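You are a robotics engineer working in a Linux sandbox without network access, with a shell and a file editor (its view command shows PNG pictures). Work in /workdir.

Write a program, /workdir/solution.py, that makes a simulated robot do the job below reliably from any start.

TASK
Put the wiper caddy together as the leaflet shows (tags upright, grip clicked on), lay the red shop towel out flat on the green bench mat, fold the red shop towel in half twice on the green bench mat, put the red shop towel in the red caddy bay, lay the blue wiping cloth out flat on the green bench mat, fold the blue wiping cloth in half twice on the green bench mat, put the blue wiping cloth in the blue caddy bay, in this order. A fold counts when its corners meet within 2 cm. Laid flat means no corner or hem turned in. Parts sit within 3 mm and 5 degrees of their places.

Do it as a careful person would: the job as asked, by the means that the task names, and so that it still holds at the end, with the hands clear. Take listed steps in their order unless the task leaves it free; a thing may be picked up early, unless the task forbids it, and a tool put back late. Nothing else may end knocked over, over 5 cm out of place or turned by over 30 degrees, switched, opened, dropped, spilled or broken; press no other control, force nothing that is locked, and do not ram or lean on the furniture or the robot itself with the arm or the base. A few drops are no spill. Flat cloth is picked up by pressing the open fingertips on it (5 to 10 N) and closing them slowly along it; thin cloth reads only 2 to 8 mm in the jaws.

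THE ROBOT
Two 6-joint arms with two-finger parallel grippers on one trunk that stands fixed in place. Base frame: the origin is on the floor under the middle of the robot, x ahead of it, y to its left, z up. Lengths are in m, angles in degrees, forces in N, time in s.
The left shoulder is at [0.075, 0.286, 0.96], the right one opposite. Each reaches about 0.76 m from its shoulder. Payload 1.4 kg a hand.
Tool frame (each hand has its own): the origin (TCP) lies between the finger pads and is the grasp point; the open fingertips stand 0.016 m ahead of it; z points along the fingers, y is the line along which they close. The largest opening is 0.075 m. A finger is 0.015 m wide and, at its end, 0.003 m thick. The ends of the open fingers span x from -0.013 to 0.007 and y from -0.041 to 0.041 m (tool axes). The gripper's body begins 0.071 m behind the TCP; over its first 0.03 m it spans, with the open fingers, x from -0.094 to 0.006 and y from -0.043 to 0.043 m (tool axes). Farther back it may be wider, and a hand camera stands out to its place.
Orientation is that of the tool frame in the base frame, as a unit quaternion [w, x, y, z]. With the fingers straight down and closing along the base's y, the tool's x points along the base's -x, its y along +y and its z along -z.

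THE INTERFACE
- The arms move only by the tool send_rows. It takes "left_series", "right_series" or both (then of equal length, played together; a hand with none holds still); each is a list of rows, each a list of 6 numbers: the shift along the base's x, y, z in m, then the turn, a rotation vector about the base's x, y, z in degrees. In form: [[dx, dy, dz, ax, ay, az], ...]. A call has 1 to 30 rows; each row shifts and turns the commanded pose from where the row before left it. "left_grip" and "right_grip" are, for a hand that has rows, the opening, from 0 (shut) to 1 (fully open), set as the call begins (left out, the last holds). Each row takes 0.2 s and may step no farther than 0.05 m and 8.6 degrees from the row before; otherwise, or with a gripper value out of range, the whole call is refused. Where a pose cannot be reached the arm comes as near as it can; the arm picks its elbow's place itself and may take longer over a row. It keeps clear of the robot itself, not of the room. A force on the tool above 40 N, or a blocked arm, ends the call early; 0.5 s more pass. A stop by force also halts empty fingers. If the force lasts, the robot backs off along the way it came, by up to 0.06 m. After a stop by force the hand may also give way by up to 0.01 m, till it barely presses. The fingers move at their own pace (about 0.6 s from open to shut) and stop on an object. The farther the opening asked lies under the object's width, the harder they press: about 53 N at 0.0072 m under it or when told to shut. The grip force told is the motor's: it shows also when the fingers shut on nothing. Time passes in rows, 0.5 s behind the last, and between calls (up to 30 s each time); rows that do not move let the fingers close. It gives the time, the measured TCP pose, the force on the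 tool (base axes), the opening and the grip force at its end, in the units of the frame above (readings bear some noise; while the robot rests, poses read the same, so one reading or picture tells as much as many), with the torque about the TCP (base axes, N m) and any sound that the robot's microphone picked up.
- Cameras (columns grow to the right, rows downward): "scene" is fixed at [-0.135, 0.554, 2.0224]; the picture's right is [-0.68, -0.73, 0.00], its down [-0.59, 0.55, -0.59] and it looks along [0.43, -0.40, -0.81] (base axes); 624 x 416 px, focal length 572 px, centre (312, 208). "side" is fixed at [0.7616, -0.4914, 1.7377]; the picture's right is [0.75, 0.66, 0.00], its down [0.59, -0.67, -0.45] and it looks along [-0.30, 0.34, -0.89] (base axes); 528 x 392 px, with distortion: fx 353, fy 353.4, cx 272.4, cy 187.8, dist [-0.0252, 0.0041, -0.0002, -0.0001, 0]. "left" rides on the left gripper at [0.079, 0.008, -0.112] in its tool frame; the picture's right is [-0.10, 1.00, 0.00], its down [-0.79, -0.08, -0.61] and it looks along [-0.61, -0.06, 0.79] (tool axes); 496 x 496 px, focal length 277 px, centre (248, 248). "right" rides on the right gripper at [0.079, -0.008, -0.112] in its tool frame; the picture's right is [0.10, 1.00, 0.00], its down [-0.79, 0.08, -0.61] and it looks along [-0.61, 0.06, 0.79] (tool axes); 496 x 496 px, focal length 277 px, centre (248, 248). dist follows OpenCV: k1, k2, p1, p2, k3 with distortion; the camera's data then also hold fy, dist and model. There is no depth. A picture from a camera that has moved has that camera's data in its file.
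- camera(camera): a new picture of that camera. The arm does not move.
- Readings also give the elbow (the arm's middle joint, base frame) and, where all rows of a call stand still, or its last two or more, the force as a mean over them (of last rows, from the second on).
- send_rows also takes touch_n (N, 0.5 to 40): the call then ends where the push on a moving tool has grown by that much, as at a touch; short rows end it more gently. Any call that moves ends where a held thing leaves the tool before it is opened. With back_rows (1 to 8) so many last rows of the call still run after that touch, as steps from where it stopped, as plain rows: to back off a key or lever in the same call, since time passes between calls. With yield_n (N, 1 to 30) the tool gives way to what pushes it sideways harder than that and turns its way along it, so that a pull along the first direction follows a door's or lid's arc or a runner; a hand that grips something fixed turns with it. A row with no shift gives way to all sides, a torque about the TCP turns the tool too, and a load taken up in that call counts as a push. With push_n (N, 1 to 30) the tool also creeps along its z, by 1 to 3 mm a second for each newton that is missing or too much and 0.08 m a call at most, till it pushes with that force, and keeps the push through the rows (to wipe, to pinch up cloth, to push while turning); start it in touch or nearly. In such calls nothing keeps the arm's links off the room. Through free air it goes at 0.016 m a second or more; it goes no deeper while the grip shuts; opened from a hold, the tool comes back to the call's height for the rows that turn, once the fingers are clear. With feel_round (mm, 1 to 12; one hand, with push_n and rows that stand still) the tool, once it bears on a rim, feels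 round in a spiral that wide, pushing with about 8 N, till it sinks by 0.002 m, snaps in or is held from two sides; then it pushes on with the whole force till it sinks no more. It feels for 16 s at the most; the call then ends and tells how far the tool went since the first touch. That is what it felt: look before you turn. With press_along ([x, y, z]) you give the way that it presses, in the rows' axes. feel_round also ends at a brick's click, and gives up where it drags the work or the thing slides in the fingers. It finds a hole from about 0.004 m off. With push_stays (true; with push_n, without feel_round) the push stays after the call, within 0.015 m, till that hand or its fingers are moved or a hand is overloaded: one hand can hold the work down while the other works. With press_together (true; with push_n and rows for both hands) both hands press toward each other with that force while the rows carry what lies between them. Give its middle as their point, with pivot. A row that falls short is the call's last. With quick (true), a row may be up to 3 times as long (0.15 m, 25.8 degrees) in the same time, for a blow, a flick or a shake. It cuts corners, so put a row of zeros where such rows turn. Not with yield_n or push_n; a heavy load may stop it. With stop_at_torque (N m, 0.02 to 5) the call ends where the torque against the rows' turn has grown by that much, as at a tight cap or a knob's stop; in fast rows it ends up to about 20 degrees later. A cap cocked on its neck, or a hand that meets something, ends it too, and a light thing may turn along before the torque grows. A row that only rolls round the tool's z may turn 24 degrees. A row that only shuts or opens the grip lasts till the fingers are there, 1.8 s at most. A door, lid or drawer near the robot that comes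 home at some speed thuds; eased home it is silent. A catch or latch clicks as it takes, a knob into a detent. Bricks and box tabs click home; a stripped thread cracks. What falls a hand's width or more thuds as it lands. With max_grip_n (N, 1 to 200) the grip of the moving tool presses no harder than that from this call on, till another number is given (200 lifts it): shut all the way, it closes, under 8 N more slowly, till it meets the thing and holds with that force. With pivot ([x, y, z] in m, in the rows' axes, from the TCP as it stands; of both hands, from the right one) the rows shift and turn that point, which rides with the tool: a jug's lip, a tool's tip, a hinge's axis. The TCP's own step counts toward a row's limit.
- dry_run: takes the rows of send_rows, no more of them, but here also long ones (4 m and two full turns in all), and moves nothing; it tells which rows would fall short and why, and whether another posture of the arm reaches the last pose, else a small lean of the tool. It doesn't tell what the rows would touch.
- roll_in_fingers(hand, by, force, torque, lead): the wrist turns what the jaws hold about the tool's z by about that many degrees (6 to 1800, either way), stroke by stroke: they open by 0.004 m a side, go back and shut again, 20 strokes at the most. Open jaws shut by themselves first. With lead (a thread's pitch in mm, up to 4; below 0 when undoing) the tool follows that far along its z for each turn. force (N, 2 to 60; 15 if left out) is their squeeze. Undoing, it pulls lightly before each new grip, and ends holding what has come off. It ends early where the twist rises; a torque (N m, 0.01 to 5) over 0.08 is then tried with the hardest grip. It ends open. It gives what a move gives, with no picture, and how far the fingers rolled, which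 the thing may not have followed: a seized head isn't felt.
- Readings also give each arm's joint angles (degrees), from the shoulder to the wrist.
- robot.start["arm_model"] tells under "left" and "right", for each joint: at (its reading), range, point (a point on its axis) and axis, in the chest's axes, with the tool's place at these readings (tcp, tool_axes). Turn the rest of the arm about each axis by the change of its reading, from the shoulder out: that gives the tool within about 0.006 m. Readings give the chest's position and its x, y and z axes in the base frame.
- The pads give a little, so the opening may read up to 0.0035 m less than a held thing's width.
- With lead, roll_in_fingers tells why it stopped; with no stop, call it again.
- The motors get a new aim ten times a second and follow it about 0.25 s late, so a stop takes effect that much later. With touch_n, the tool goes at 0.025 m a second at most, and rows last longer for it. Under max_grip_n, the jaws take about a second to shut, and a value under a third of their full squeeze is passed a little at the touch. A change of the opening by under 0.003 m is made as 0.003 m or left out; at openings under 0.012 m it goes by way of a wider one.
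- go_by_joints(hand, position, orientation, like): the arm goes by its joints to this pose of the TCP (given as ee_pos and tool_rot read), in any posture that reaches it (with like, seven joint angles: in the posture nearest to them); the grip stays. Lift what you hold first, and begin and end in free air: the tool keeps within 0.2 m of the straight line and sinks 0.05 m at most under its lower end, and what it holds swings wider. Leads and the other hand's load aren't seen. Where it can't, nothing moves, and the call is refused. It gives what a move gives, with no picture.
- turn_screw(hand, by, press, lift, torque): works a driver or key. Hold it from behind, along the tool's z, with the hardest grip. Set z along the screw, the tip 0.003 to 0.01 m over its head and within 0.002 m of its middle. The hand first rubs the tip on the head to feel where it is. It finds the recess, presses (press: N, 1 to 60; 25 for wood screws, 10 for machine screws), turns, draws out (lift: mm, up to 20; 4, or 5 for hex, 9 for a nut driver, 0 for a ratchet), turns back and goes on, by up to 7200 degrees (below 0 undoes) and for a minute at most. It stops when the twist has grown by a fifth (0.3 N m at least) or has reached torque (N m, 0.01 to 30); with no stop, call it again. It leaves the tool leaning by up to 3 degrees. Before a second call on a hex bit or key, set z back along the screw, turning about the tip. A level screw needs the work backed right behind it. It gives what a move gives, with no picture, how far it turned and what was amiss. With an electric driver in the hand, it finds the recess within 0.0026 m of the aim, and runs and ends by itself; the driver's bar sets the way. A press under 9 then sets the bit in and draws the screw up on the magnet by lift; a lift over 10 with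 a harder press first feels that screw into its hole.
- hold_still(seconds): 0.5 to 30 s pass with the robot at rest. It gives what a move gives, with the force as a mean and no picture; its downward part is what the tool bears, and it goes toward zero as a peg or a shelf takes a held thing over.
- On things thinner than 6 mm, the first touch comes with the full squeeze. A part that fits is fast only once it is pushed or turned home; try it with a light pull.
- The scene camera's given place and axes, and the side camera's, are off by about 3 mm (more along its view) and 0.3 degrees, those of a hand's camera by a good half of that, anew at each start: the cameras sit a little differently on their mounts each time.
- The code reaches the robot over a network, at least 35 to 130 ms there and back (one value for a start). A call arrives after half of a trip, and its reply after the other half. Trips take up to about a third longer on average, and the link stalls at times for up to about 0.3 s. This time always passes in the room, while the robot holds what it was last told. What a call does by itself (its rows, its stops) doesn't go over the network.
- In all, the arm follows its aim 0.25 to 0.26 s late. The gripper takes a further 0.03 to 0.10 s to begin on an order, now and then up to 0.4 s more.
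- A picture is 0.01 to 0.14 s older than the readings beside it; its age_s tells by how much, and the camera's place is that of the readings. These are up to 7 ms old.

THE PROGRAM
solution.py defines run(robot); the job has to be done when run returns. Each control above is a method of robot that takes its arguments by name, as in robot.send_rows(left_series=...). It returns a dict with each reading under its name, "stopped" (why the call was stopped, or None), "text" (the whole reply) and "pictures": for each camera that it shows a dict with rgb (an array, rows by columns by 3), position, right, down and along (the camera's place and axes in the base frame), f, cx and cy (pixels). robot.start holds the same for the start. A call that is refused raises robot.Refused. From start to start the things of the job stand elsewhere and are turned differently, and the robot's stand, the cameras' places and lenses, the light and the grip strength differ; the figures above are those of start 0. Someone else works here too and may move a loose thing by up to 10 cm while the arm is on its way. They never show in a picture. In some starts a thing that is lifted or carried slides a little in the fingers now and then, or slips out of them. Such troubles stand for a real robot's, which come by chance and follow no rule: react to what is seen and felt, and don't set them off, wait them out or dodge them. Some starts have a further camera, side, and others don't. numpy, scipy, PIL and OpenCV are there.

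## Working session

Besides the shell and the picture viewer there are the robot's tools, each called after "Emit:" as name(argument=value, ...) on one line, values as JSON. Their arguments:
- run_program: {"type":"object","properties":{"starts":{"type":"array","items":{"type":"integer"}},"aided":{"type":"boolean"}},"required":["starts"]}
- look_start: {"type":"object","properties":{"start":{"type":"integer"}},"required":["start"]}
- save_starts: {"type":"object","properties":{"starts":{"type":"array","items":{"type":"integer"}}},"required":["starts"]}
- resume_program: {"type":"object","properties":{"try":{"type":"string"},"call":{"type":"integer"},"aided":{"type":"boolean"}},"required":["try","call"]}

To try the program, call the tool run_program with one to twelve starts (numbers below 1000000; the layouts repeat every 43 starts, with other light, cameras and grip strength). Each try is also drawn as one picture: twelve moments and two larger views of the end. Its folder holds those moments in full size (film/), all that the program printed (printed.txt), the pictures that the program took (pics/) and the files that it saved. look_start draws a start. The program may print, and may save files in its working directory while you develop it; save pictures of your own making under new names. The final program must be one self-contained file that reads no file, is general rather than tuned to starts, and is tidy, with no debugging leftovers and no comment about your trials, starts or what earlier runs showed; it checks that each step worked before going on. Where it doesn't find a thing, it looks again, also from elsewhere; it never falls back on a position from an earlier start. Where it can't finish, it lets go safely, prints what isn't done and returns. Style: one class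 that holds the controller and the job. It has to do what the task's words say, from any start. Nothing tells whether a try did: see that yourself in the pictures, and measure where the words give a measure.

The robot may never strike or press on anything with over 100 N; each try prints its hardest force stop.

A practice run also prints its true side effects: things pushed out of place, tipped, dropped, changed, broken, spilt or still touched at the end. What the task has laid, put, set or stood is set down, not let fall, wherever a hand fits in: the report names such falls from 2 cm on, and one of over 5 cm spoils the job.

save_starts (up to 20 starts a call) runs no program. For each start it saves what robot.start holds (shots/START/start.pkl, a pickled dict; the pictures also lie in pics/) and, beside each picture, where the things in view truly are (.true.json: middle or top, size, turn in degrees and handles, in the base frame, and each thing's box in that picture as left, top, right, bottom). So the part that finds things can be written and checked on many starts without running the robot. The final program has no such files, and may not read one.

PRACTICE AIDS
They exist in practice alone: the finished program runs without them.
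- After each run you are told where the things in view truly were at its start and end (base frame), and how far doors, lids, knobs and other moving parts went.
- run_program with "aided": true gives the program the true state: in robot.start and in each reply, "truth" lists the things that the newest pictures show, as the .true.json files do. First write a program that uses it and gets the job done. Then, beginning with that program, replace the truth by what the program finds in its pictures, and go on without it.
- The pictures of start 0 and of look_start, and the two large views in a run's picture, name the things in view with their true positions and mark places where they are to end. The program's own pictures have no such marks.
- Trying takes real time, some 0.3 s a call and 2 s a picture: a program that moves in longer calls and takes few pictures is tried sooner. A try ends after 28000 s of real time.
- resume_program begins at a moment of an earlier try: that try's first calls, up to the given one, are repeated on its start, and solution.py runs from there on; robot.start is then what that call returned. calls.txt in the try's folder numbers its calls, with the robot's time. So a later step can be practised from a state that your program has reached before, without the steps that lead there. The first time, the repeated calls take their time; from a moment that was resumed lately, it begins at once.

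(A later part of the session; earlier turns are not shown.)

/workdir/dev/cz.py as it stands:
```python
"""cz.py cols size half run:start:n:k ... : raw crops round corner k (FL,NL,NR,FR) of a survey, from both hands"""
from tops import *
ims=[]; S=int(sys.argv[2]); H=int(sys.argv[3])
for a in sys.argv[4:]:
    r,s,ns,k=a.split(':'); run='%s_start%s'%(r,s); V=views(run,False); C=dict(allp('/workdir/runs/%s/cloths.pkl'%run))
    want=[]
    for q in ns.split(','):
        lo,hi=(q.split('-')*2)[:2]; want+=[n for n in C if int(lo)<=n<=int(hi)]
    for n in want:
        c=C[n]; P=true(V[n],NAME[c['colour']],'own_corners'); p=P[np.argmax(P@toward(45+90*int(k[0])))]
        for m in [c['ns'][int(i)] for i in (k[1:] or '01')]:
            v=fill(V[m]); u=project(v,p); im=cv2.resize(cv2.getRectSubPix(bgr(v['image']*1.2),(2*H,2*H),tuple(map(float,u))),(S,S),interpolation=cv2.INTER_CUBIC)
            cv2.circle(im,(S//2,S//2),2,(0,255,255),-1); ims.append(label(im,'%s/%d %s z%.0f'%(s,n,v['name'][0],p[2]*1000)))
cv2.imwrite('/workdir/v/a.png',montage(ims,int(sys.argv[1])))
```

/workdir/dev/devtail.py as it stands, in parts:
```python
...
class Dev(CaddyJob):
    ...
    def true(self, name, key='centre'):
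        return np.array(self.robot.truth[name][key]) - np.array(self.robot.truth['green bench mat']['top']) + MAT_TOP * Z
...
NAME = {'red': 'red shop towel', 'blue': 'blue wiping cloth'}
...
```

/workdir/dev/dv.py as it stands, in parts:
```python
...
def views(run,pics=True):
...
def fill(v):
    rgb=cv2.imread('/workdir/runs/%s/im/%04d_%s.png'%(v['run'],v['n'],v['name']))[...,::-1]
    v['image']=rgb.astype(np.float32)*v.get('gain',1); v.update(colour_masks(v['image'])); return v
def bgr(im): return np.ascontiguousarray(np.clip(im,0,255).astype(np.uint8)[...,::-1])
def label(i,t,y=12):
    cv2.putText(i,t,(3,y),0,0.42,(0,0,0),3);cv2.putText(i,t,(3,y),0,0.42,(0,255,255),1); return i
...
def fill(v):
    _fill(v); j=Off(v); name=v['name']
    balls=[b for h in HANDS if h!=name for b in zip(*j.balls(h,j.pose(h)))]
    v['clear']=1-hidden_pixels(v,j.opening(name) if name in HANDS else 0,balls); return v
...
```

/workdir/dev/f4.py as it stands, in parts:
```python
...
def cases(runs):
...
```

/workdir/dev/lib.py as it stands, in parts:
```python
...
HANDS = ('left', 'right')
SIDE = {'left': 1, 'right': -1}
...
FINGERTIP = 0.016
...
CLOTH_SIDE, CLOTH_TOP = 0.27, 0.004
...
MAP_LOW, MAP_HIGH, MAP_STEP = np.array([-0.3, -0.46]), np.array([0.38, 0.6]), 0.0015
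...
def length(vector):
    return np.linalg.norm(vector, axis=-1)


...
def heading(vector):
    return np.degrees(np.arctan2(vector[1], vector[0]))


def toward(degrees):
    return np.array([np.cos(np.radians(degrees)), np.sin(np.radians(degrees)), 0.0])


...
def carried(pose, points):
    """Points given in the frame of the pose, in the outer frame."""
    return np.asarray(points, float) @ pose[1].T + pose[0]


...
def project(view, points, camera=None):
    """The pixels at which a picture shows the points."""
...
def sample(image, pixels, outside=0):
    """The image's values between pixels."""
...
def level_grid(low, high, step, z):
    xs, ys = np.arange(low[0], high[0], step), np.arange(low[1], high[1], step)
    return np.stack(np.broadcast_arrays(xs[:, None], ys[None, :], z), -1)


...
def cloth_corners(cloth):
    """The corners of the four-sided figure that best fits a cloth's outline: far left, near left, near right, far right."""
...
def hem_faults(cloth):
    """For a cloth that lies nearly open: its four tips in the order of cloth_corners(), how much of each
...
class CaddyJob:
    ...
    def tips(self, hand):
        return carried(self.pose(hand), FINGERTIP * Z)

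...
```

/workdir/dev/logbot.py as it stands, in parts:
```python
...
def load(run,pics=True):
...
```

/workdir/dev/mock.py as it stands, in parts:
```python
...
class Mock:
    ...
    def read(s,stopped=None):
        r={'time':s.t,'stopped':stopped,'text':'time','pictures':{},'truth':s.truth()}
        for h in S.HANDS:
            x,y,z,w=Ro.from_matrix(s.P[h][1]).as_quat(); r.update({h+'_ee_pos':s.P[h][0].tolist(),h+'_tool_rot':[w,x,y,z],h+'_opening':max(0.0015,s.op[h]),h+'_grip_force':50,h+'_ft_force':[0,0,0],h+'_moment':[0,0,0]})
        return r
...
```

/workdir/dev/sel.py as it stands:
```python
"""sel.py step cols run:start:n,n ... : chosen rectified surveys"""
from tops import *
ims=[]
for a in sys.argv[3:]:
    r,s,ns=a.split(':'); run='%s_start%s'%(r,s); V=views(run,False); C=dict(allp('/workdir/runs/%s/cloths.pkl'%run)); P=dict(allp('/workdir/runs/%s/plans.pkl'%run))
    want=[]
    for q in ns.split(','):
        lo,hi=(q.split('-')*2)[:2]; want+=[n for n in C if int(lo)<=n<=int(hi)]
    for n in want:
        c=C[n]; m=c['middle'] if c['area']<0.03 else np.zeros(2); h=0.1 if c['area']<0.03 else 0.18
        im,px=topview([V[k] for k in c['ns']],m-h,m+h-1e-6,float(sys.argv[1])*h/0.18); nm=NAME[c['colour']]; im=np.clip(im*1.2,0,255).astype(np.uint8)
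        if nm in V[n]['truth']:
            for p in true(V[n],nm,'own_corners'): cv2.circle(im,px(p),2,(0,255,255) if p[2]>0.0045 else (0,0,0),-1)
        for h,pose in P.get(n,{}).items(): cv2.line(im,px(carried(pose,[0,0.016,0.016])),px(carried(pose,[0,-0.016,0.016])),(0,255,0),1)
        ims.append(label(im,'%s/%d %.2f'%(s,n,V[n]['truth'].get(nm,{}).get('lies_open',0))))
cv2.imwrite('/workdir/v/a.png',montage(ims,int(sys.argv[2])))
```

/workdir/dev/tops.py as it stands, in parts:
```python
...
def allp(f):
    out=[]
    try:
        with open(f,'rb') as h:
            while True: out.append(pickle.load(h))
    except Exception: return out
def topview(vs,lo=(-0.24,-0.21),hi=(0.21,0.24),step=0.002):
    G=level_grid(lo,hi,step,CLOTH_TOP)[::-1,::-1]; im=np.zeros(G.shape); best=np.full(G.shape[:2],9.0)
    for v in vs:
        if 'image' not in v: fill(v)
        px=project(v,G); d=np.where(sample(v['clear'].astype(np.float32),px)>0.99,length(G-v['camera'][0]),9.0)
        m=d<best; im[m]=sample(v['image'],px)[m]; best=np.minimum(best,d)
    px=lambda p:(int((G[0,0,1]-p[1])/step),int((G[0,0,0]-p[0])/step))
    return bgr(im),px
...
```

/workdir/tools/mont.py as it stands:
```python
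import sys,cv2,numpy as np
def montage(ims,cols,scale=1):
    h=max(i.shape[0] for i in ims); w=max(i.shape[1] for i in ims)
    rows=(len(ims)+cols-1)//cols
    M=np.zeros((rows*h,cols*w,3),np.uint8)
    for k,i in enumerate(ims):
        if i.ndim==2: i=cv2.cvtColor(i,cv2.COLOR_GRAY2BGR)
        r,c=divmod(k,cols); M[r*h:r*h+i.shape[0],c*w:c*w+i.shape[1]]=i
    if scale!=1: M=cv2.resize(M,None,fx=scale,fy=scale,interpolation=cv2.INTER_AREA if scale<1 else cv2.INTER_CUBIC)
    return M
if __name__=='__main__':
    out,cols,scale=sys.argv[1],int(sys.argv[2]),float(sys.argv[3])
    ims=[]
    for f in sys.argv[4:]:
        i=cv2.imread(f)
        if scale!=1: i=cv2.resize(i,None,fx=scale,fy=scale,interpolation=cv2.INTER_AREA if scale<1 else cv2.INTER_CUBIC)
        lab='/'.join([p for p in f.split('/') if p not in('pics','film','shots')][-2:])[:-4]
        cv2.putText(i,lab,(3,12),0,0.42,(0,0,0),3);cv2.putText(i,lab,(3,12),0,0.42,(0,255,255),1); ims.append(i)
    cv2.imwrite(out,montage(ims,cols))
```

```bash
cd /workdir/dev; cat > t60.py <<'E'
from dv import *
from f4 import cases
import re
for c in cases(sys.argv[1:]):
    if 'fold1' not in c: continue
    L=open(c['d']+'/dev.txt').read().split('\n'); i=next(i for i,l in enumerate(L) if l.startswith('TOP %d '%c['nflat']))
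    rows={}
    for l in L[i:i+14]:
        w=l.split()
        if len(w)>1 and w[1] in('hover','press','nip','fold_once') and w[1] not in rows:
            rows[w[1]]=[(np.array(eval(a)),np.array(eval(f)),float(o)) for a,f,o in re.findall(r'\| [lr] (\[.*?\]) e\[.*?\] F(\[.*?\]) op ([-\d.]+)',l)]
    f=c['flat']; s=c['fold1']; mid=[(f[2]+f[3])/2,(f[0]+f[1])/2]; err=[s[3]-s[2],s[0]-s[1]]
    P=dict(__import__('tops').allp(c['d']+'/plans.pkl')).get(c['nflat'])
    if P is None: continue
    o='%s %d '%(c['d'][-3:],c['nflat'])
    for k,h in enumerate(HANDS):
        p=P[h][0]*1000; tip=carried(P[h],FINGERTIP*Z)*1000
        o+='| plan %3.0f ln%3.0f '%(tip[0]-mid[k][0],np.degrees(np.arcsin(-SIDE[h]*P[h][1][1,2])))+' '.join('%2.0f,%2.0f,%2.0f'%tuple(rows[r][k][0]-p) for r in('press','nip'))+' op%4.1f %4.1f'%(rows['nip'][k][2],rows.get('fold_once',rows['nip'])[k][2])+' ERR %4d,%3d '%tuple(err[k][:2])
    print(o,'yaw %.0f'%(heading(mid[0]-mid[1])-90))
E
python3 t60.py 056
```

```text
305 519 | plan  -4 ln -0 -2,-1, 4  0,-2, 4 op 2.3  2.0 ERR    2,-17 | plan  -1 ln 10 -1,-2,-3 -1,-2,-3 op 2.3  2.3 ERR   17,-10  yaw -0
307 325 | plan  -2 ln 10  1, 2, 2  2, 1, 2 op 2.1  2.1 ERR   -1, -4 | plan   4 ln 10 -0, 0, 1 -3,-1, 1 op 2.1  2.1 ERR   -2, -2  yaw 0
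307 500 | plan   0 ln 10  2, 1, 3  1, 1, 2 op 2.4  2.4 ERR    2,  5 | plan   1 ln 10  3,-1, 1 -0,-1, 1 op 2.1  2.4 ERR   -4,  5  yaw 0
308 284 | plan   1 ln 10 -1,-1,-1 -2,-0,-1 op 2.2  2.2 ERR  -12,  4 | plan   5 ln 10  0, 1,-1 -4, 0,-1 op 2.1  2.1 ERR    2,  0  yaw -2
308 455 | plan   1 ln -0 -1,-1,-0 -4, 0,-0 op 2.5  2.5 ERR   29, 13 | plan   3 ln 10  1,-1,-1 -3,-2,-2 op 2.3  2.3 ERR   -3, 10  yaw 2
308 522 | plan  -5 ln 10 -2,-2,-1 -3,-1,-1 op 3.0  3.0 ERR   18, 20 | plan  -1 ln 10 -1,-0,-1 -1,-0,-1 op 2.1  2.2 ERR  -16, 16  yaw -0
308 653 | plan   3 ln -0 -1,-1,-1 -1, 0,-1 op 2.1  2.1 ERR    1, -4 | plan  -1 ln 10 -0,-1,-2 -2,-1,-1 op 2.1  2.1 ERR    0, -2  yaw 1
310 281 | plan   3 ln 10  0,-1, 2 -1,-1, 2 op 2.0  2.0 ERR   -3, -2 | plan   8 ln 10  1,-1, 2 -5,-1, 2 op 4.1  2.0 ERR    1, -1  yaw -4
310 478 | plan   4 ln 10 -2, 3, 1 -1, 2, 2 op 2.0  2.0 ERR   -1, 19 | plan  -0 ln 10  1,-0, 2 -0,-0, 2 op 2.0  2.0 ERR    3, 13  yaw -0
311 467 | plan   4 ln 10  0,-1,-2  3,-2,-2 op 2.0  2.0 ERR  -30, -5 | plan   2 ln 10  0, 1,-1 -2,-1,-1 op 2.7  2.7 ERR  -13,  0  yaw -2
312 357 | plan   2 ln -0 -1,-1, 2 -3,-0, 2 op 2.2  2.2 ERR    2, 13 | plan  -0 ln 10 -1, 0,-1  0, 0,-0 op 4.7  2.0 ERR  -12, 18  yaw 2
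312 452 | plan   2 ln -0 -1,-2, 2 -1,-1, 2 op 2.2  2.2 ERR   -1, -3 | plan   2 ln 10  0, 0,-1  1,-0,-1 op 3.0  2.7 ERR    0, -2  yaw 2
312 520 | plan   0 ln -0 -0,-2, 1  0,-2, 1 op 2.2  2.2 ERR    0, -1 | plan  -0 ln 10 -2, 1,-1 -0,-0,-1 op 2.2  2.2 ERR    2, -4  yaw -1
314 296 | plan   3 ln 10 -2, 0,-3  1,-1,-2 op 2.0  2.0 ERR   -5, -3 | plan   1 ln 10 -1, 0,-0  2, 0,-0 op 2.0  2.0 ERR   -1, -1  yaw 0
314 495 | plan  -3 ln 10 -1, 0,-3  2,-0,-3 op 2.0  2.0 ERR   -2, -7 | plan   1 ln 10 -0,-1,-0 -1,-0,-1 op 2.4  2.4 ERR    3,  0  yaw -4
315 227 | plan  -2 ln 10 -2, 1, 1  0, 1, 1 op 1.9  1.9 ERR   -1,  2 | plan  -0 ln 10  1,-1, 4 -1,-1, 3 op 2.6  2.6 ERR    0,  1  yaw 1
315 494 | plan   2 ln 10  1,-0, 0 -1, 1, 0 op 3.0  2.7 ERR   -4, -6 | plan   4 ln 10 -0,-1, 3 -2,-1, 3 op 2.6  2.4 ERR  -13,-15  yaw -1
321 235 | plan  -3 ln 10 -1,-1, 2 -2,-1, 2 op 1.8  2.0 ERR    4,  1 | plan  -0 ln 10  0,-1,-0 -2,-1,-0 op 2.2  2.2 ERR    2,  4  yaw 0
321 404 | plan  -3 ln 10  0,-0, 2  1,-0, 2 op 2.8  2.6 ERR    6, -6 | plan  -2 ln 10  2,-1,-0  0,-1,-0 op 2.6  2.6 ERR   -1, -1  yaw 1
323 251 | plan   1 ln -0  0,-0,-1  1, 0,-1 op 2.0  2.0 ERR   -4, 12 | plan  -2 ln 10  1,-1, 2  1,-1, 2 op 2.0  2.0 ERR    2,  2  yaw 1
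323 319 | plan   1 ln 10 -0, 1,-0  2, 1,-1 op 2.3  2.3 ERR   -3, 16 | plan  -0 ln 10  0,-0, 2 -0,-1, 2 op 2.6  2.3 ERR    2,  9  yaw 1
323 430 | plan  -1 ln 10 -2, 1,-1 -1, 1,-1 op 2.6  2.6 ERR    5,  4 | plan   2 ln 10 -1,-0, 2 -2,-1, 2 op 2.0  2.0 ERR    2,  4  yaw 1
323 636 | plan  -2 ln -0 -2,-1,-1 -1,-0,-1 op 2.6  2.6 ERR  -31,  5 | plan  -1 ln 10 -2,-1, 2 -1,-1, 2 op 2.0  2.0 ERR    4, -4  yaw 1
324 261 | plan   5 ln -0  0,-2, 0 -1,-1, 0 op 2.6  2.6 ERR  -28,-18 | plan  -2 ln 10  0,-1, 3 -1,-1, 3 op 2.2  2.2 ERR    4,-12  yaw 1
324 356 | plan   1 ln 10 -0, 0, 0 -2, 1, 1 op 2.3  2.3 ERR  -10,-10 | plan   1 ln 10  1,-0, 3 -3,-1, 3 op 2.0  2.0 ERR    1, -5  yaw -0
324 531 | plan   7 ln 10  0,-0, 1 -3, 1, 0 op 2.0  2.0 ERR  -14, -8 | plan   6 ln 10  0,-1, 3 -2,-1, 3 op 2.8  2.6 ERR    3,  0  yaw -4
```

```bash
cd /workdir/dev; cat > t61.py <<'E'
from dv import *
from f4 import cases
for c in cases(sys.argv[1:]):
    if 'fold1' not in c or 'up1' not in c: continue
    u=c['up1']; s=c['fold1']
    print(c['d'][-3:],c['nflat'],'L up',u[3]-u[2],'z',u[3][2],u[2][2],'laid',s[3]-s[2],s[3][0],s[2][0],'\tR up',u[0]-u[1],'z',u[0][2],u[1][2],'laid',s[0]-s[1],s[0][0],s[1][0])
E
python3 t61.py 056; cat im.py; ls ../runs/056_start308/im | awk -F_ '$1>=455 && $1<=467' | tr '\n' ' '
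```

```text
305 519 L up [ -4 -19   1] z 14 13 laid [  2 -17  -6] -100 -102 	R up [ -2 -12  22] z 35 13 laid [ 17 -10   4] -71 -88
307 325 L up [-2 -2  2] z 14 12 laid [-1 -4  0] -99 -98 	R up [-2 -1 -4] z 10 14 laid [-2 -2  2] -93 -91
307 500 L up [-2  6 -1] z 10 11 laid [2 5 1] -98 -100 	R up [-7  4 -2] z 11 13 laid [-4  5 11] -97 -93
308 284 L up [  7   5 -10] z 15 25 laid [-12   4  -4] -95 -83 	R up [-16  -3   3] z 13 10 laid [ 2  0 10] -91 -93
308 455 L up [-46  -5  31] z 34 3 laid [29 13  0] -79 -108 	R up [-4  9 -1] z 11 12 laid [-3 10  1] -94 -91
308 522 L up [-7 26 27] z 37 10 laid [18 20  0] -78 -96 	R up [-24  18 -16] z 16 32 laid [-16  16   1] -89 -73
308 653 L up [-21  -5   2] z 19 17 laid [ 1 -4  6] -91 -92 	R up [-13  -3   3] z 12 9 laid [ 0 -2  1] -92 -92
310 281 L up [-3 -1 -2] z 11 13 laid [-3 -2  0] -96 -93 	R up [-3 -4  1] z 6 5 laid [ 1 -1  8] -98 -99
310 478 L up [-7 10  2] z 22 20 laid [-1 19 -2] -80 -79 	R up [-3 18  6] z 13 7 laid [ 3 13  2] -94 -97
311 467 L up [ -5  -1 -29] z 8 37 laid [-30  -5   0] -89 -59 	R up [-17   6 -20] z 7 27 laid [-13   0   6] -82 -69
312 357 L up [-10  13  -1] z 15 16 laid [ 2 13  0] -42 -44 	R up [-19  17 -16] z 19 35 laid [-12  18  14] -36 -24
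312 452 L up [-14  -4   0] z 19 19 laid [-1 -3  1] -45 -44 	R up [-2 -5 -2] z 11 13 laid [ 0 -2  1] -43 -43
312 520 L up [-22  -3   1] z 20 19 laid [ 0 -1  2] -39 -39 	R up [ 0 -5  2] z 15 13 laid [ 2 -4  0] -42 -44
314 296 L up [-10  -3  -2] z 13 15 laid [-5 -3  0] -93 -88 	R up [-25   2  -3] z 15 18 laid [-1 -1  2] -94 -93
314 495 L up [-8 -9  7] z 25 18 laid [-2 -7  0] -86 -84 	R up [-13  -2   2] z 11 9 laid [3 0 4] -95 -98
315 227 L up [-22   2  -2] z 13 15 laid [-1  2  3] -97 -96 	R up [-4  2 -5] z 5 10 laid [0 1 2] -97 -97
315 494 L up [-13  -6   0] z 14 14 laid [-4 -6  1] -94 -90 	R up [-20 -12  -5] z 7 12 laid [-13 -15   5] -96 -83
321 235 L up [-4  0  3] z 15 12 laid [4 1 1] -90 -94 	R up [-15   4   5] z 15 10 laid [ 2  4 12] -90 -92
321 404 L up [ 3 -6  7] z 21 14 laid [ 6 -6  0] -88 -94 	R up [0 2 3] z 16 13 laid [-1 -1  2] -92 -91
323 251 L up [-52  18   1] z 26 25 laid [-4 12 23] -85 -81 	R up [-7  2  2] z 10 8 laid [2 2 2] -94 -96
323 319 L up [-32  29  -4] z 14 18 laid [-3 16 13] -85 -82 	R up [-17  10   2] z 8 6 laid [2 9 6] -97 -99
323 430 L up [-20   7   4] z 20 16 laid [5 4 6] -96 -101 	R up [-6  8  5] z 16 11 laid [2 4 2] -91 -93
323 636 L up [-21   0   3] z 20 17 laid [-31   5  -9] -93 -62 	R up [ 2 -7  5] z 11 6 laid [ 4 -4 -1] -92 -96
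324 261 L up [ -4 -22 -20] z 8 28 laid [-28 -18   0] -106 -78 	R up [-12 -12   1] z 9 8 laid [  4 -12   6] -96 -100
324 356 L up [  8 -10 -10] z 13 23 laid [-10 -10   0] -93 -83 	R up [-16  -6   3] z 10 7 laid [ 1 -5 12] -93 -94
324 531 L up [ -9  -2 -11] z 16 27 laid [-14  -8  19] -87 -73 	R up [-21  -1   0] z 10 10 laid [ 3  0 19] -93 -96
"""im.py cols size run:n,n,n ... : raw pictures"""
from dv import *
import glob
ims=[]
for a in sys.argv[3:]:
    run,ns=a.split(':')
    for r in ns.split(','):
        lo,hi=(r.split('-')*2)[:2]
        for n in range(int(lo),int(hi)+1):
            for f in glob.glob('/workdir/runs/%s/im/%04d_*.png'%(run,n)):
                s=int(sys.argv[2]); ims.append(label(cv2.resize(cv2.imread(f),(s,s),interpolation=cv2.INTER_AREA),'%s/%d'%(run.split('start')[1],n)))
cv2.imwrite('/workdir/v/a.png',montage(ims,int(sys.argv[1]))); print(len(ims))
0455_left.png 0461_left.png 0466_left.png 0467_right.png 
```

```bash
cd /workdir/dev; cat > t62.py <<'E'
from tops import *
ims=[];row=[]
for s,n in ((308,455),(308,522),(311,467),(324,261),(308,653),(307,325)):
    run='056_start%d'%s; V=views(run,False); C=dict(allp('/workdir/runs/%s/cloths.pkl'%run)); P=dict(allp('/workdir/runs/%s/plans.pkl'%run))
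    m=min(k for k in V if k>n); v=fill(V[m]); u=project(v,carried(v['tool'],0.016*Z))
    ims.append(label(cv2.resize(cv2.getRectSubPix(bgr(v['image']*1.3),(150,150),(float(u[0]),float(u[1]-20))),(240,240),interpolation=cv2.INTER_CUBIC),'%d/%d'%(s,m)))
    im,px=topview([V[k] for k in C[n]['ns']],np.zeros(2)-0.18,np.zeros(2)+0.18-1e-6,0.0015); im=np.clip(im*1.2,0,255).astype(np.uint8)
    for h,pose in P.get(n,{}).items(): cv2.line(im,px(carried(pose,[0,0.023,0.016])),px(carried(pose,[0,-0.023,0.016])),(0,255,0),1)
    row.append(im)
cv2.imwrite('/workdir/v/a.png',montage(ims+row,6))
E
python3 t62.py
```

```text
(no output)
```

View /workdir/v/a.png

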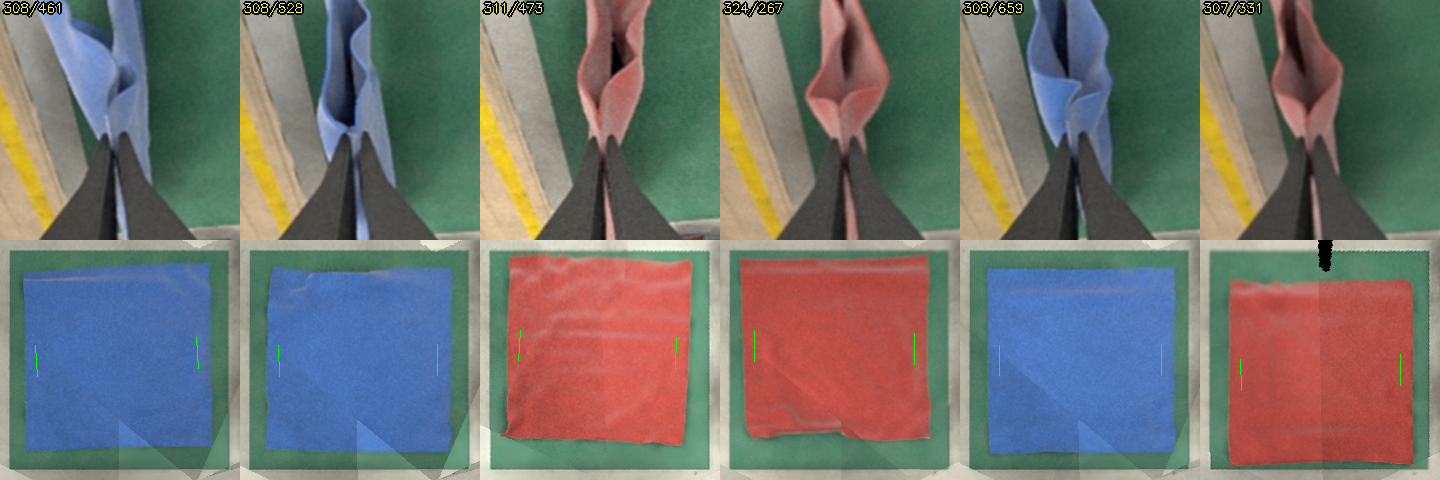

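```bash
cd /workdir/dev; cat > t63.py <<'E'
from tops import *
from f4 import cases
R=[]
for c in cases(sys.argv[1:]):
    if 'fold1' not in c or 'up1' not in c: continue
    C=dict(allp(c['d']+'/cloths.pkl'))[c['nflat']]; q=cloth_corners(C)*1000; t=hem_faults(C)[0]*1000
    f,u,s=c['flat'],c['up1'],c['fold1']
    for side,(near,far),(a,b) in ((1,(3,2),(1,0)),(-1,(0,1),(2,3))):
        mid=(f[near]+f[far])[0]/2
        R.append([side,(q[a]+q[b])[0]/2-mid,(t[a]+t[b])[0]/2-mid,274.5-length(f[near]-f[far]),274.5-length(q[a]-q[b]),270-length(t[a]-t[b]),u[near][2]-u[far][2],s[near][0]-s[far][0],q[a][0]-f[near][0],t[a][0]-f[near][0],q[b][0]-f[far][0],t[b][0]-f[far][0]])
R=np.array(R); print(len(R)); print('mean',R.mean(0).round(1)); print('sd',R.std(0).round(1))
for name,cols in (('e,s',[1,3]),('e,sq',[1,4]),('e,st',[1,5]),('st',[5]),('side',[0]),('eq,et,st',[1,2,5])):
    A=np.c_[R[:,cols],np.ones(len(R))]; w=np.linalg.lstsq(A,R[:,6],rcond=None)[0]; print(name,w.round(2),(A@w-R[:,6]).std().round(1))
A=np.c_[R[:,1]-R[:,2],R[:,4],R[:,5],np.ones(len(R))]; w=np.linalg.lstsq(A,R[:,6],rcond=None)[0]; print('observable',w.round(2),(A@w-R[:,6]).std().round(1))
for lo,hi in ((-9,0),(0,2),(2,4),(4,6),(6,20)):
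    k=(R[:,5]>=lo)&(R[:,5]<hi); print(lo,hi,k.sum(),np.sort(R[k,6]).astype(int))
E
python3 t63.py 050 055 056
```

```text
140
mean [ 0.   0.6  1.2  2.3  3.7  1.9  0.5 -1.   1.3  3.2 -0.1 -0.9]
sd [1.  2.5 1.4 3.7 4.1 3.4 8.6 9.4 3.1 1.2 3.6 2.5]
e,s [-1.27 -0.05  1.38] 8.0
e,sq [-1.29 -0.11  1.68] 8.0
e,st [-1.27  0.01  1.25] 8.0
st [0.14 0.25] 8.6
side [-0.19  0.51] 8.6
eq,et,st [-1.4   0.54  0.02  0.67] 8.0
observable [-1.36 -0.18  0.15  0.12] 8.0
-9 0 39 [-21 -20  -7  -7  -6  -5  -4  -3  -3  -3  -3  -3  -3  -3  -2  -2  -2  -1  -1  -1   0   0   0   0   0   2   2   2   2   2   2   3   3   3   4   6   7   7  22]
0 2 41 [-16 -16  -5  -4  -4  -4  -3  -3  -2  -2  -2  -2  -2  -2  -1  -1   0   0   0   0   1   2   2   2   2   2   2   2   2   3   3   3   3   3   4   4   5  16  18  27  30]
2 4 17 [-12 -10 -10  -5   0   0   0   1   2   2   2   3   3   5   5   6   8]
4 6 25 [-26  -7  -3  -2  -2  -2  -1   0   1   1   1   2   2   3   3   4   4   5   6   7   7   7   8   8  23]
6 20 18 [-29 -20 -15 -12 -11 -10  -5   0   2   2   3   3   4   7   8  13  18  31]
```

```bash
cd /workdir/dev; cat > t64.py <<'E'
from tops import *
import glob
R=[]
for d in sorted(glob.glob('/workdir/runs/05[56]_start*')):
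    run=d.split('/')[-1]; V=views(run,False)
    for n,c in allp(d+'/cloths.pkl'):
        nm=NAME[c['colour']]
        if c['area']<0.0715 or nm not in V[n]['truth']: continue
        P=true(V[n],nm,'own_corners'); tips,blunt,short,dent=hem_faults(c)
        grid = level_grid(MAP_LOW, MAP_HIGH, MAP_STEP, CLOTH_TOP); out=cv2.distanceTransform(1-c['mask'],cv2.DIST_L2,5)*MAP_STEP
        vs=[fill(dict(V[m])) for m in c['ns']]
        for k in range(4):
            near=length(grid[...,:2]-tips[k])<0.04; g=grid[near]; o=out[near]
            seen=[(sample(v[c['colour']].astype(np.float32),project(v,g))>0.5) for v in vs]; clear=min(sample(v['clear'],project(v,g)).mean() for v in vs[:2])
            p=P[np.argmax(P@toward(45+90*k))]; a=np.any(seen,0)
            R.append([int(run[-3:]),n,k,p[2]*1000,o[a].max()*1000,(o[a]>0.0016).sum()*2.25,clear,blunt[k]*1000])
R=np.array(R); np.save('t64.npy',R)
E
time python3 t64.py; python3 - <<'E'
import numpy as np
np.set_printoptions(suppress=True,linewidth=200)
R=np.load('/workdir/dev/t64.npy')
for k in range(4):
  for lo,hi in ((0,6),(6,11),(11,15),(15,40)):
    m=(R[:,2]==k)&(R[:,3]>=lo)&(R[:,3]<hi)
    if m.sum(): print(k,lo,hi,m.sum(),'max',np.percentile(R[m,4],[0,10,50,90,100]).round(1),'area',np.percentile(R[m,5],[0,10,50,90,100]).round(),'clear',np.percentile(R[m,6],[0,50]).round(2),'blunt',np.percentile(R[m,7],[10,50,90,100]).round())
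E
```

```text
0 0 6 89 max [ 2.1  3.   4.5  7.6 20.4] area [  2.  11.  43. 168. 538.] clear [0.82 1.  ] blunt [-0.  2.  6. 19.]
0 6 11 59 max [3.  3.  4.5 6.  9. ] area [ 14.  20.  43. 104. 198.] clear [0.84 1.  ] blunt [-2. -0.  3. 13.]
0 11 15 5 max [4.5 4.6 6.3 7.9 8.7] area [ 58.  61.  79. 131. 160.] clear [0.95 1.  ] blunt [-1.  0.  2.  2.]
0 15 40 2 max [5.4 5.8 7.5 9.2 9.6] area [ 56.  78. 164. 251. 272.] clear [0.76 0.88] blunt [0. 2. 5. 5.]
1 0 6 109 max [ 1.5  2.1  3.3  6.3 13.5] area [  0.   2.  27. 106. 306.] clear [0.17 0.95] blunt [-1.  0.  6. 25.]
1 6 11 19 max [ 3.   3.2  4.5  7.8 10.8] area [ 14.  18.  43. 112. 268.] clear [0.54 1.  ] blunt [-2. -0.  1.  3.]
1 11 15 15 max [3.3 3.7 4.5 6.2 8.1] area [ 34.  55.  83. 132. 140.] clear [0.98 1.  ] blunt [-2. -1.  2. 14.]
1 15 40 12 max [5.4 6.  6.6 8.1 8.7] area [ 81.  88. 107. 124. 133.] clear [0.57 1.  ] blunt [-1.  9. 12. 14.]
2 0 6 92 max [ 1.5  2.2  4.2  6.6 11.1] area [  0.   4.  36. 110. 261.] clear [0.12 0.9 ] blunt [-1.  0.  2. 14.]
2 6 11 22 max [ 3.   3.3  5.4  6.3 12.3] area [ 22.  27.  74. 123. 414.] clear [0.74 1.  ] blunt [-1.  1.  2.  6.]
2 11 15 8 max [3.  3.2 6.6 7.8 8.4] area [  4.  11. 108. 174. 234.] clear [0.27 0.78] blunt [-1.  3.  5.  8.]
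2 15 40 33 max [ 3.   4.3  5.4  8.4 12.9] area [  9.  50. 108. 224. 310.] clear [0.19 0.85] blunt [ 3. 13. 16. 17.]
3 0 6 112 max [ 2.1  3.   4.2  5.9 18. ] area [  2.   7.  36.  92. 398.] clear [0.61 1.  ] blunt [-0.  1.  4. 10.]
3 6 11 17 max [3.  3.8 4.8 6.1 7.5] area [ 32.  38.  65. 122. 155.] clear [0.43 0.98] blunt [-2. -1.  0.  1.]
3 11 15 15 max [5.4 5.4 6.3 7.7 7.8] area [ 52.  68.  97. 159. 184.] clear [0.79 1.  ] blunt [-1. -0.  1.  4.]
3 15 40 11 max [ 7.8  8.1  8.4 10.8 11.4] area [ 97. 106. 164. 189. 216.] clear [0.74 1.  ] blunt [-0.  1.  1.  1.]
real	0m25.916s
user	0m22.745s
sys	0m1.608s
```

```bash
cd /workdir/dev; python3 cz.py 6 220 30 056:323:648,690,485:1 055:274:332:1 056:315:548:1 056:321:455:1 056:324:574:1 056:307:546:1 056:315:282:1 056:314:350:1 056:308:338:1 056:321:289:1
```

```text
(no output)
```

View /workdir/v/a.png

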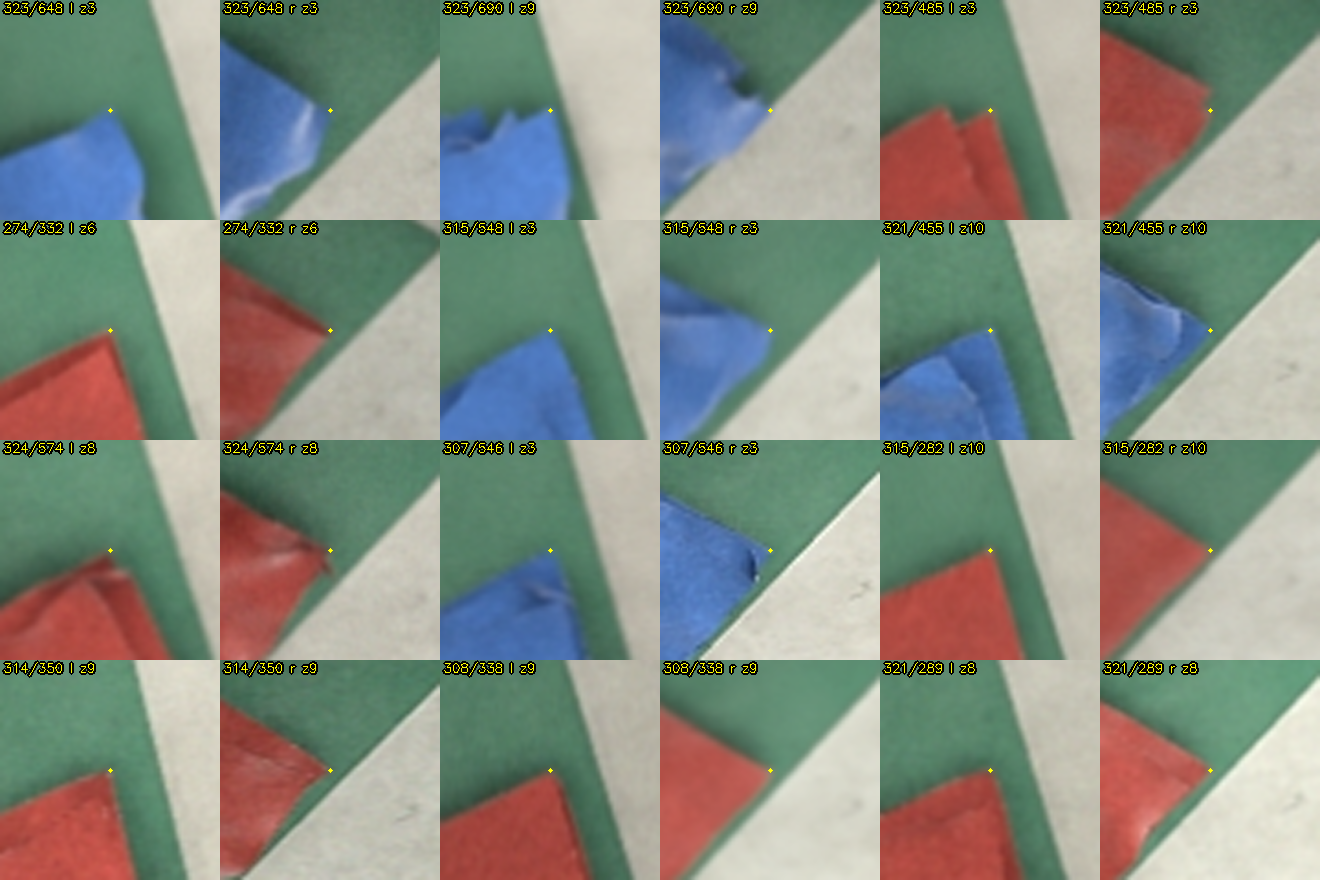

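```bash
cd /workdir/dev; cat > t65.py <<'E'
from tops import *
ims=[]
for a in sys.argv[1:]:
    r,s,n=a.split(':'); run='%s_start%s'%(r,s); n=int(n); V=views(run,False)
    left=max(k for k in V if k<n-1 and V[k]['name']=='left'); ks=[k for k in sorted(V) if k<left][-6:]
    for m in ks:
        v=fill(V[m]); u=project(v,carried(v['tool'],0.016*Z))
        ims.append(label(cv2.resize(cv2.getRectSubPix(bgr(v['image']*1.3),(140,100),(float(u[0]),float(u[1]-5))),(224,160),interpolation=cv2.INTER_CUBIC),'%s/%d'%(s,m)))
cv2.imwrite('/workdir/v/a.png',montage(ims,6))
E
python3 t65.py 056:321:455 056:323:485 056:312:571 056:315:282 056:314:350 056:308:338
```

```text
(no output)
```

View /workdir/v/a.png

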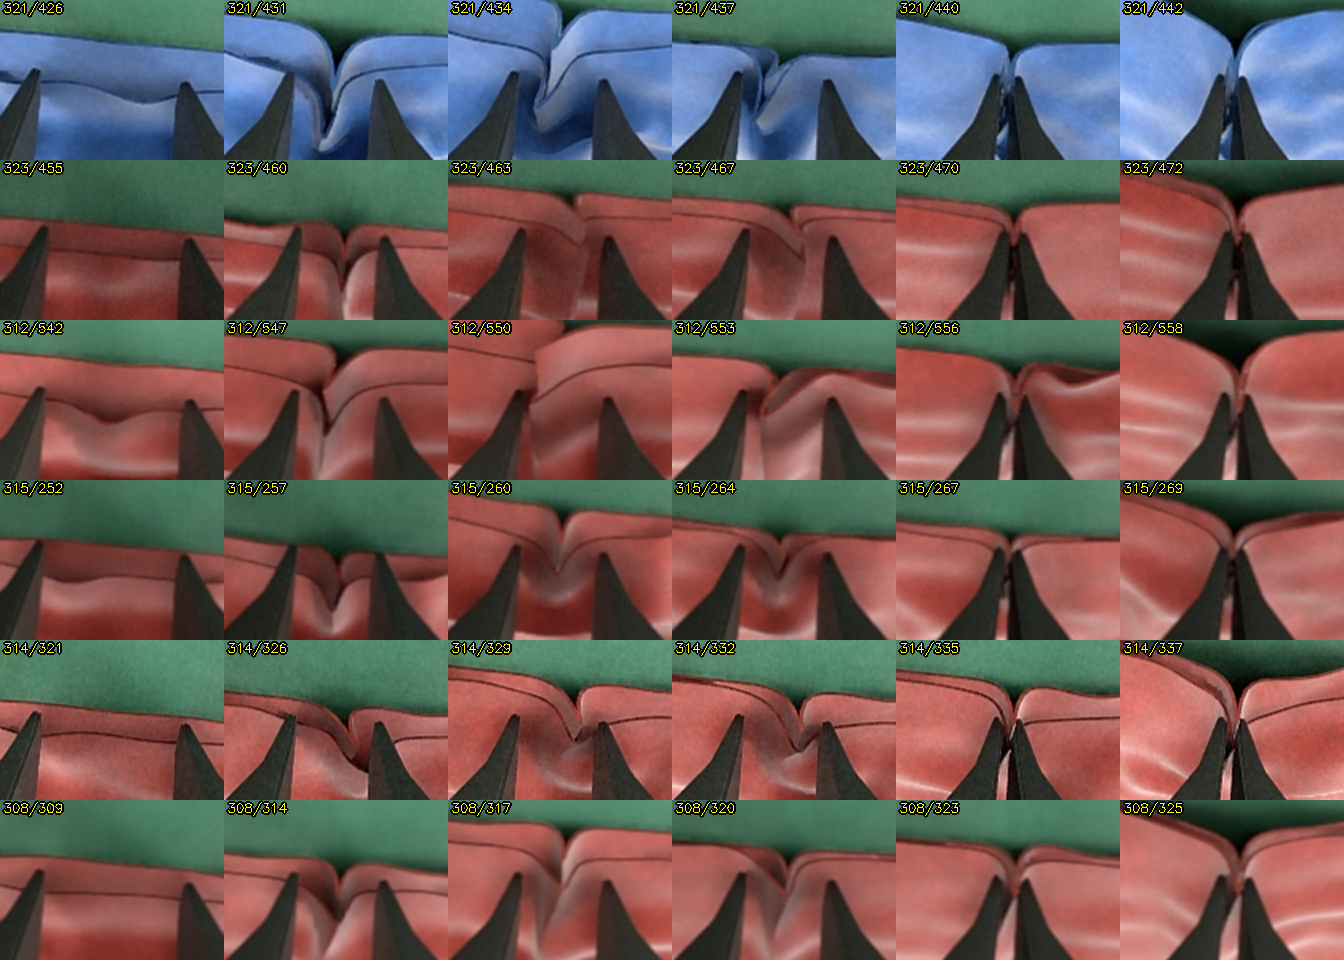

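```bash
cd /workdir; for s in 314 315 324 311 310 312 313 305 307; do grep -A1 "STOP" runs/056_start$s/dev.txt | grep -v "^--" | sed 's/ e\[[^]]*\] F\[[^]]*\]//g; s/{[^}]*}//; s/Row [0-9]* was sent and fell short//; s/\.[0-9],/,/g; s/\.[0-9]\]/]/g' | awk -v s=$s '/STOP/{a=$0; getline b; sub(/ *>> /,"",b); print s, a, substr(b,1,150)}' | grep -v unpinch | cut -c1-290; done
```

```text
314 418 hover 14r 4s t=692 | l [-141, 16, 61] op 36.0/0 | r [46, -66, 60] op 36.0/0  STOP None ['left hand out of reach, approached as far as the arm can: row 11 (row 11: the arm would meet the other arm; short by 0.024 m and 1.0 degrees)']
315 333 hover 16r 6s t=534 | l [-45, 67, 89] op 36.0/0 | r [-155, -69, 85] op 36.0/0  STOP stopped in row 13 (left hand): the arm was blocked (arm near the other arm); the commanded pose is now the measured one ['left hand out of reach, approached as far as the arm can: row 13 (row 13: the
315 340 hover 15r 4s t=547 | l [-37, 62, 70] op 36.0/0 | r [-157, -56, 66] op 36.0/0  STOP None ['left hand out of reach, approached as far as the arm can: row 12 (row 12: the arm would meet the other arm; short by 0.004 m and 4.0 degrees)', 'rig
315 347 hover 15r 6s t=561 | l [-36, 52, 63] op 36.0/0 | r [-156, -53, 65] op 36.0/0  STOP None ['right hand out of reach, approached as far as the arm can: row 13 (row 13: the arm would meet the other arm; short by 0.014 m and 1.0 degrees)']
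315 351 survey 13r 1s t=566 | l [-36, 53, 108] op 0.0/43 | r [-156, -56, 114] op 0.0/44  STOP None ['left hand out of reach, approached as far as the arm can: row 1 (row 1: the arm would meet the other arm; short by 0.009 m and 4.0 degrees)']
315 437 hover 16r 5s t=726 | l [25, 72, 62] op 36.0/0 | r [-132, 20, 61] op 36.0/0  STOP None ['right hand out of reach, approached as far as the arm can: row 13 (row 13: the arm would meet the other arm; short by 0.009 m and 3.0 degrees)']
324 387 pinch 3r 6s t=668 | l [51, 122, 44] op 1.6/59 | r [47, -121, 45] op 0.0/45  STOP stopped in row 3 (right hand): the held thing left the tool; the commanded pose is now the measured one ['stopped in row 3 (right hand): the held thing left the tool; the commanded pose is now the meas
324 445 hover 32r 8s t=777 | l [153, 82, 69] op 36.0/0 | r [-1, -66, 69] op 36.0/0  STOP None ['right hand out of reach, approached as far as the arm can: row 11 (row 11: joint 6 at its end (1 is at the shoulder); short by 0.004 m and 2.0 degre
311 172 fly 9r 3s t=256 | r [-39, -147, 190] op 0.0/46  STOP stopped in row 6 (right hand): the held thing left the tool; the commanded pose is now the measured one ['heard: thud', 'stopped in row 6 (right hand): the held thing left the tool; the commanded pose is now the measured one']
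311 359 follow 8r 10s t=602 | l [48, 109, 289] op 0.0/46 | r [66, -100, 318] op 2.0/8  STOP stopped in row 8 (left hand): the held thing left the tool; the commanded pose is now the measured one ['stopped in row 8 (left hand): the held thing left the tool; the commanded pose is now the mea
311 410 press 6r 7s t=702 | l [101, 120, 2] op 2.5/60 | r [130, -111, 27] op 2.2/60  STOP stopped in row 6 (left hand): the arm was blocked; the commanded pose is now the measured one ['stopped in row 6 (left hand): the arm was blocked; the commanded pose is now the measured one']
311 412 lift_off 4r 4s t=710 | l [143, 108, 100] op 39.5/0 | r [123, -116, 76] op 40.3/0  STOP stopped in row 4 (left hand): the arm was blocked; the commanded pose is now the measured one ['stopped in row 4 (left hand): the arm was blocked; the commanded pose is now the measured one']
311 413 survey 12r 3s t=713 | l [-134, 131, 311] op 0.0/46 | r [-130, -130, 329] op 0.0/44  STOP stopped in row 12 (left hand): the arm was blocked; the commanded pose is now the measured one ['stopped in row 12 (left hand): the arm was blocked; the commanded pose is now the measured one']
311 449 slide 2r 3s t=765 | l [-104, 109, 19] op 63.8/0 | r [-122, -81, 20] op 63.5/0  STOP None ["right hand out of reach, approached as far as the arm can: row 2 (row 2: the arm would meet the robot's body; short by 0.007 m and 0.0 degrees)"]
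310 203 pinch 3r 4s t=329 | l [-94, 75, 47] op 1.0/0 | r [-103, -93, 51] op 1.7/57  STOP stopped in row 3 (left hand): the held thing left the tool; the commanded pose is now the measured one ['stopped in row 3 (left hand): the held thing left the tool; the commanded pose is now the measur
312 387 pinch 3r 4s t=695 | l [56, 128, 46] op 0.0/40 | r [53, -121, 47] op 2.2/44  STOP stopped in row 3 (left hand): the held thing left the tool; the commanded pose is now the measured one ['stopped in row 3 (left hand): the held thing left the tool; the commanded pose is now the measur
312 647 follow 9r 5s t=1156 | l [-19, 50, 202] op 0.0/31 | r [20, -63, 201] op 2.0/53  STOP stopped in row 6 (left hand): the held thing left the tool; the commanded pose is now the measured one ['stopped in row 6 (left hand): the held thing left the tool; the commanded pose is now the mea
313 224 press 5r 6s t=333 | l [-100, 138, 27] op 2.8/21 | r [-106, -141, 41] op 2.3/44  STOP stopped in row 5 (right hand): the force on the tool passed its limit at 42 N (the readings are from after the stop); the commanded pose is now the measured one ['stopped in row 5 (right hand): the
313 475 slide 2r 2s t=771 | l [-120, 137, 19] op 0.0/44 | r [-110, -119, 22] op 0.0/43  STOP None ["left hand out of reach, approached as far as the arm can: row 1 (row 1: the arm would meet the robot's body; short by 0.003 m and 0.0 degrees)"]
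313 614 slide 2r 2s t=1018 | l [-121, 140, 19] op 0.0/44 | r [-115, -116, 23] op 0.0/39  STOP None ["left hand out of reach, approached as far as the arm can: row 2 (row 2: the arm would meet the robot's body; short by 0.004 m and 0.0 degrees)"]
305 267 follow 1r 5s t=474 | l [62, 110, 317] op 2.7/37 | r [55, -108, 312] op 0.0/0  STOP stopped in row 1 (right hand): the held thing left the tool; the commanded pose is now the measured one ['stopped in row 1 (right hand): the held thing left the tool; the commanded pose is now the me
305 496 slide 2r 3s t=899 | l [-120, 88, 25] op 64.0/0 | r [-129, -103, 18] op 64.0/0  STOP None ["left hand out of reach, approached as far as the arm can: row 2 (row 2: the arm would meet the robot's body; short by 0.003 m and 0.0 degrees)"]
307 448 slide 10r 5s t=718 | r [61, -102, 22] op 63.6/0 | l [92, 105, 23] op 63.6/0  STOP stopped in row 7 (left hand): the force on the tool passed its limit at 40 N (the readings are from after the stop); the commanded pose is now the measured one ['stopped in row 7 (left hand): the forc
```

```bash
cd /workdir/dev; python3 sel.py 0.002 8 056:315:300-480 056:311:300-440
```

```text
(no output)
```

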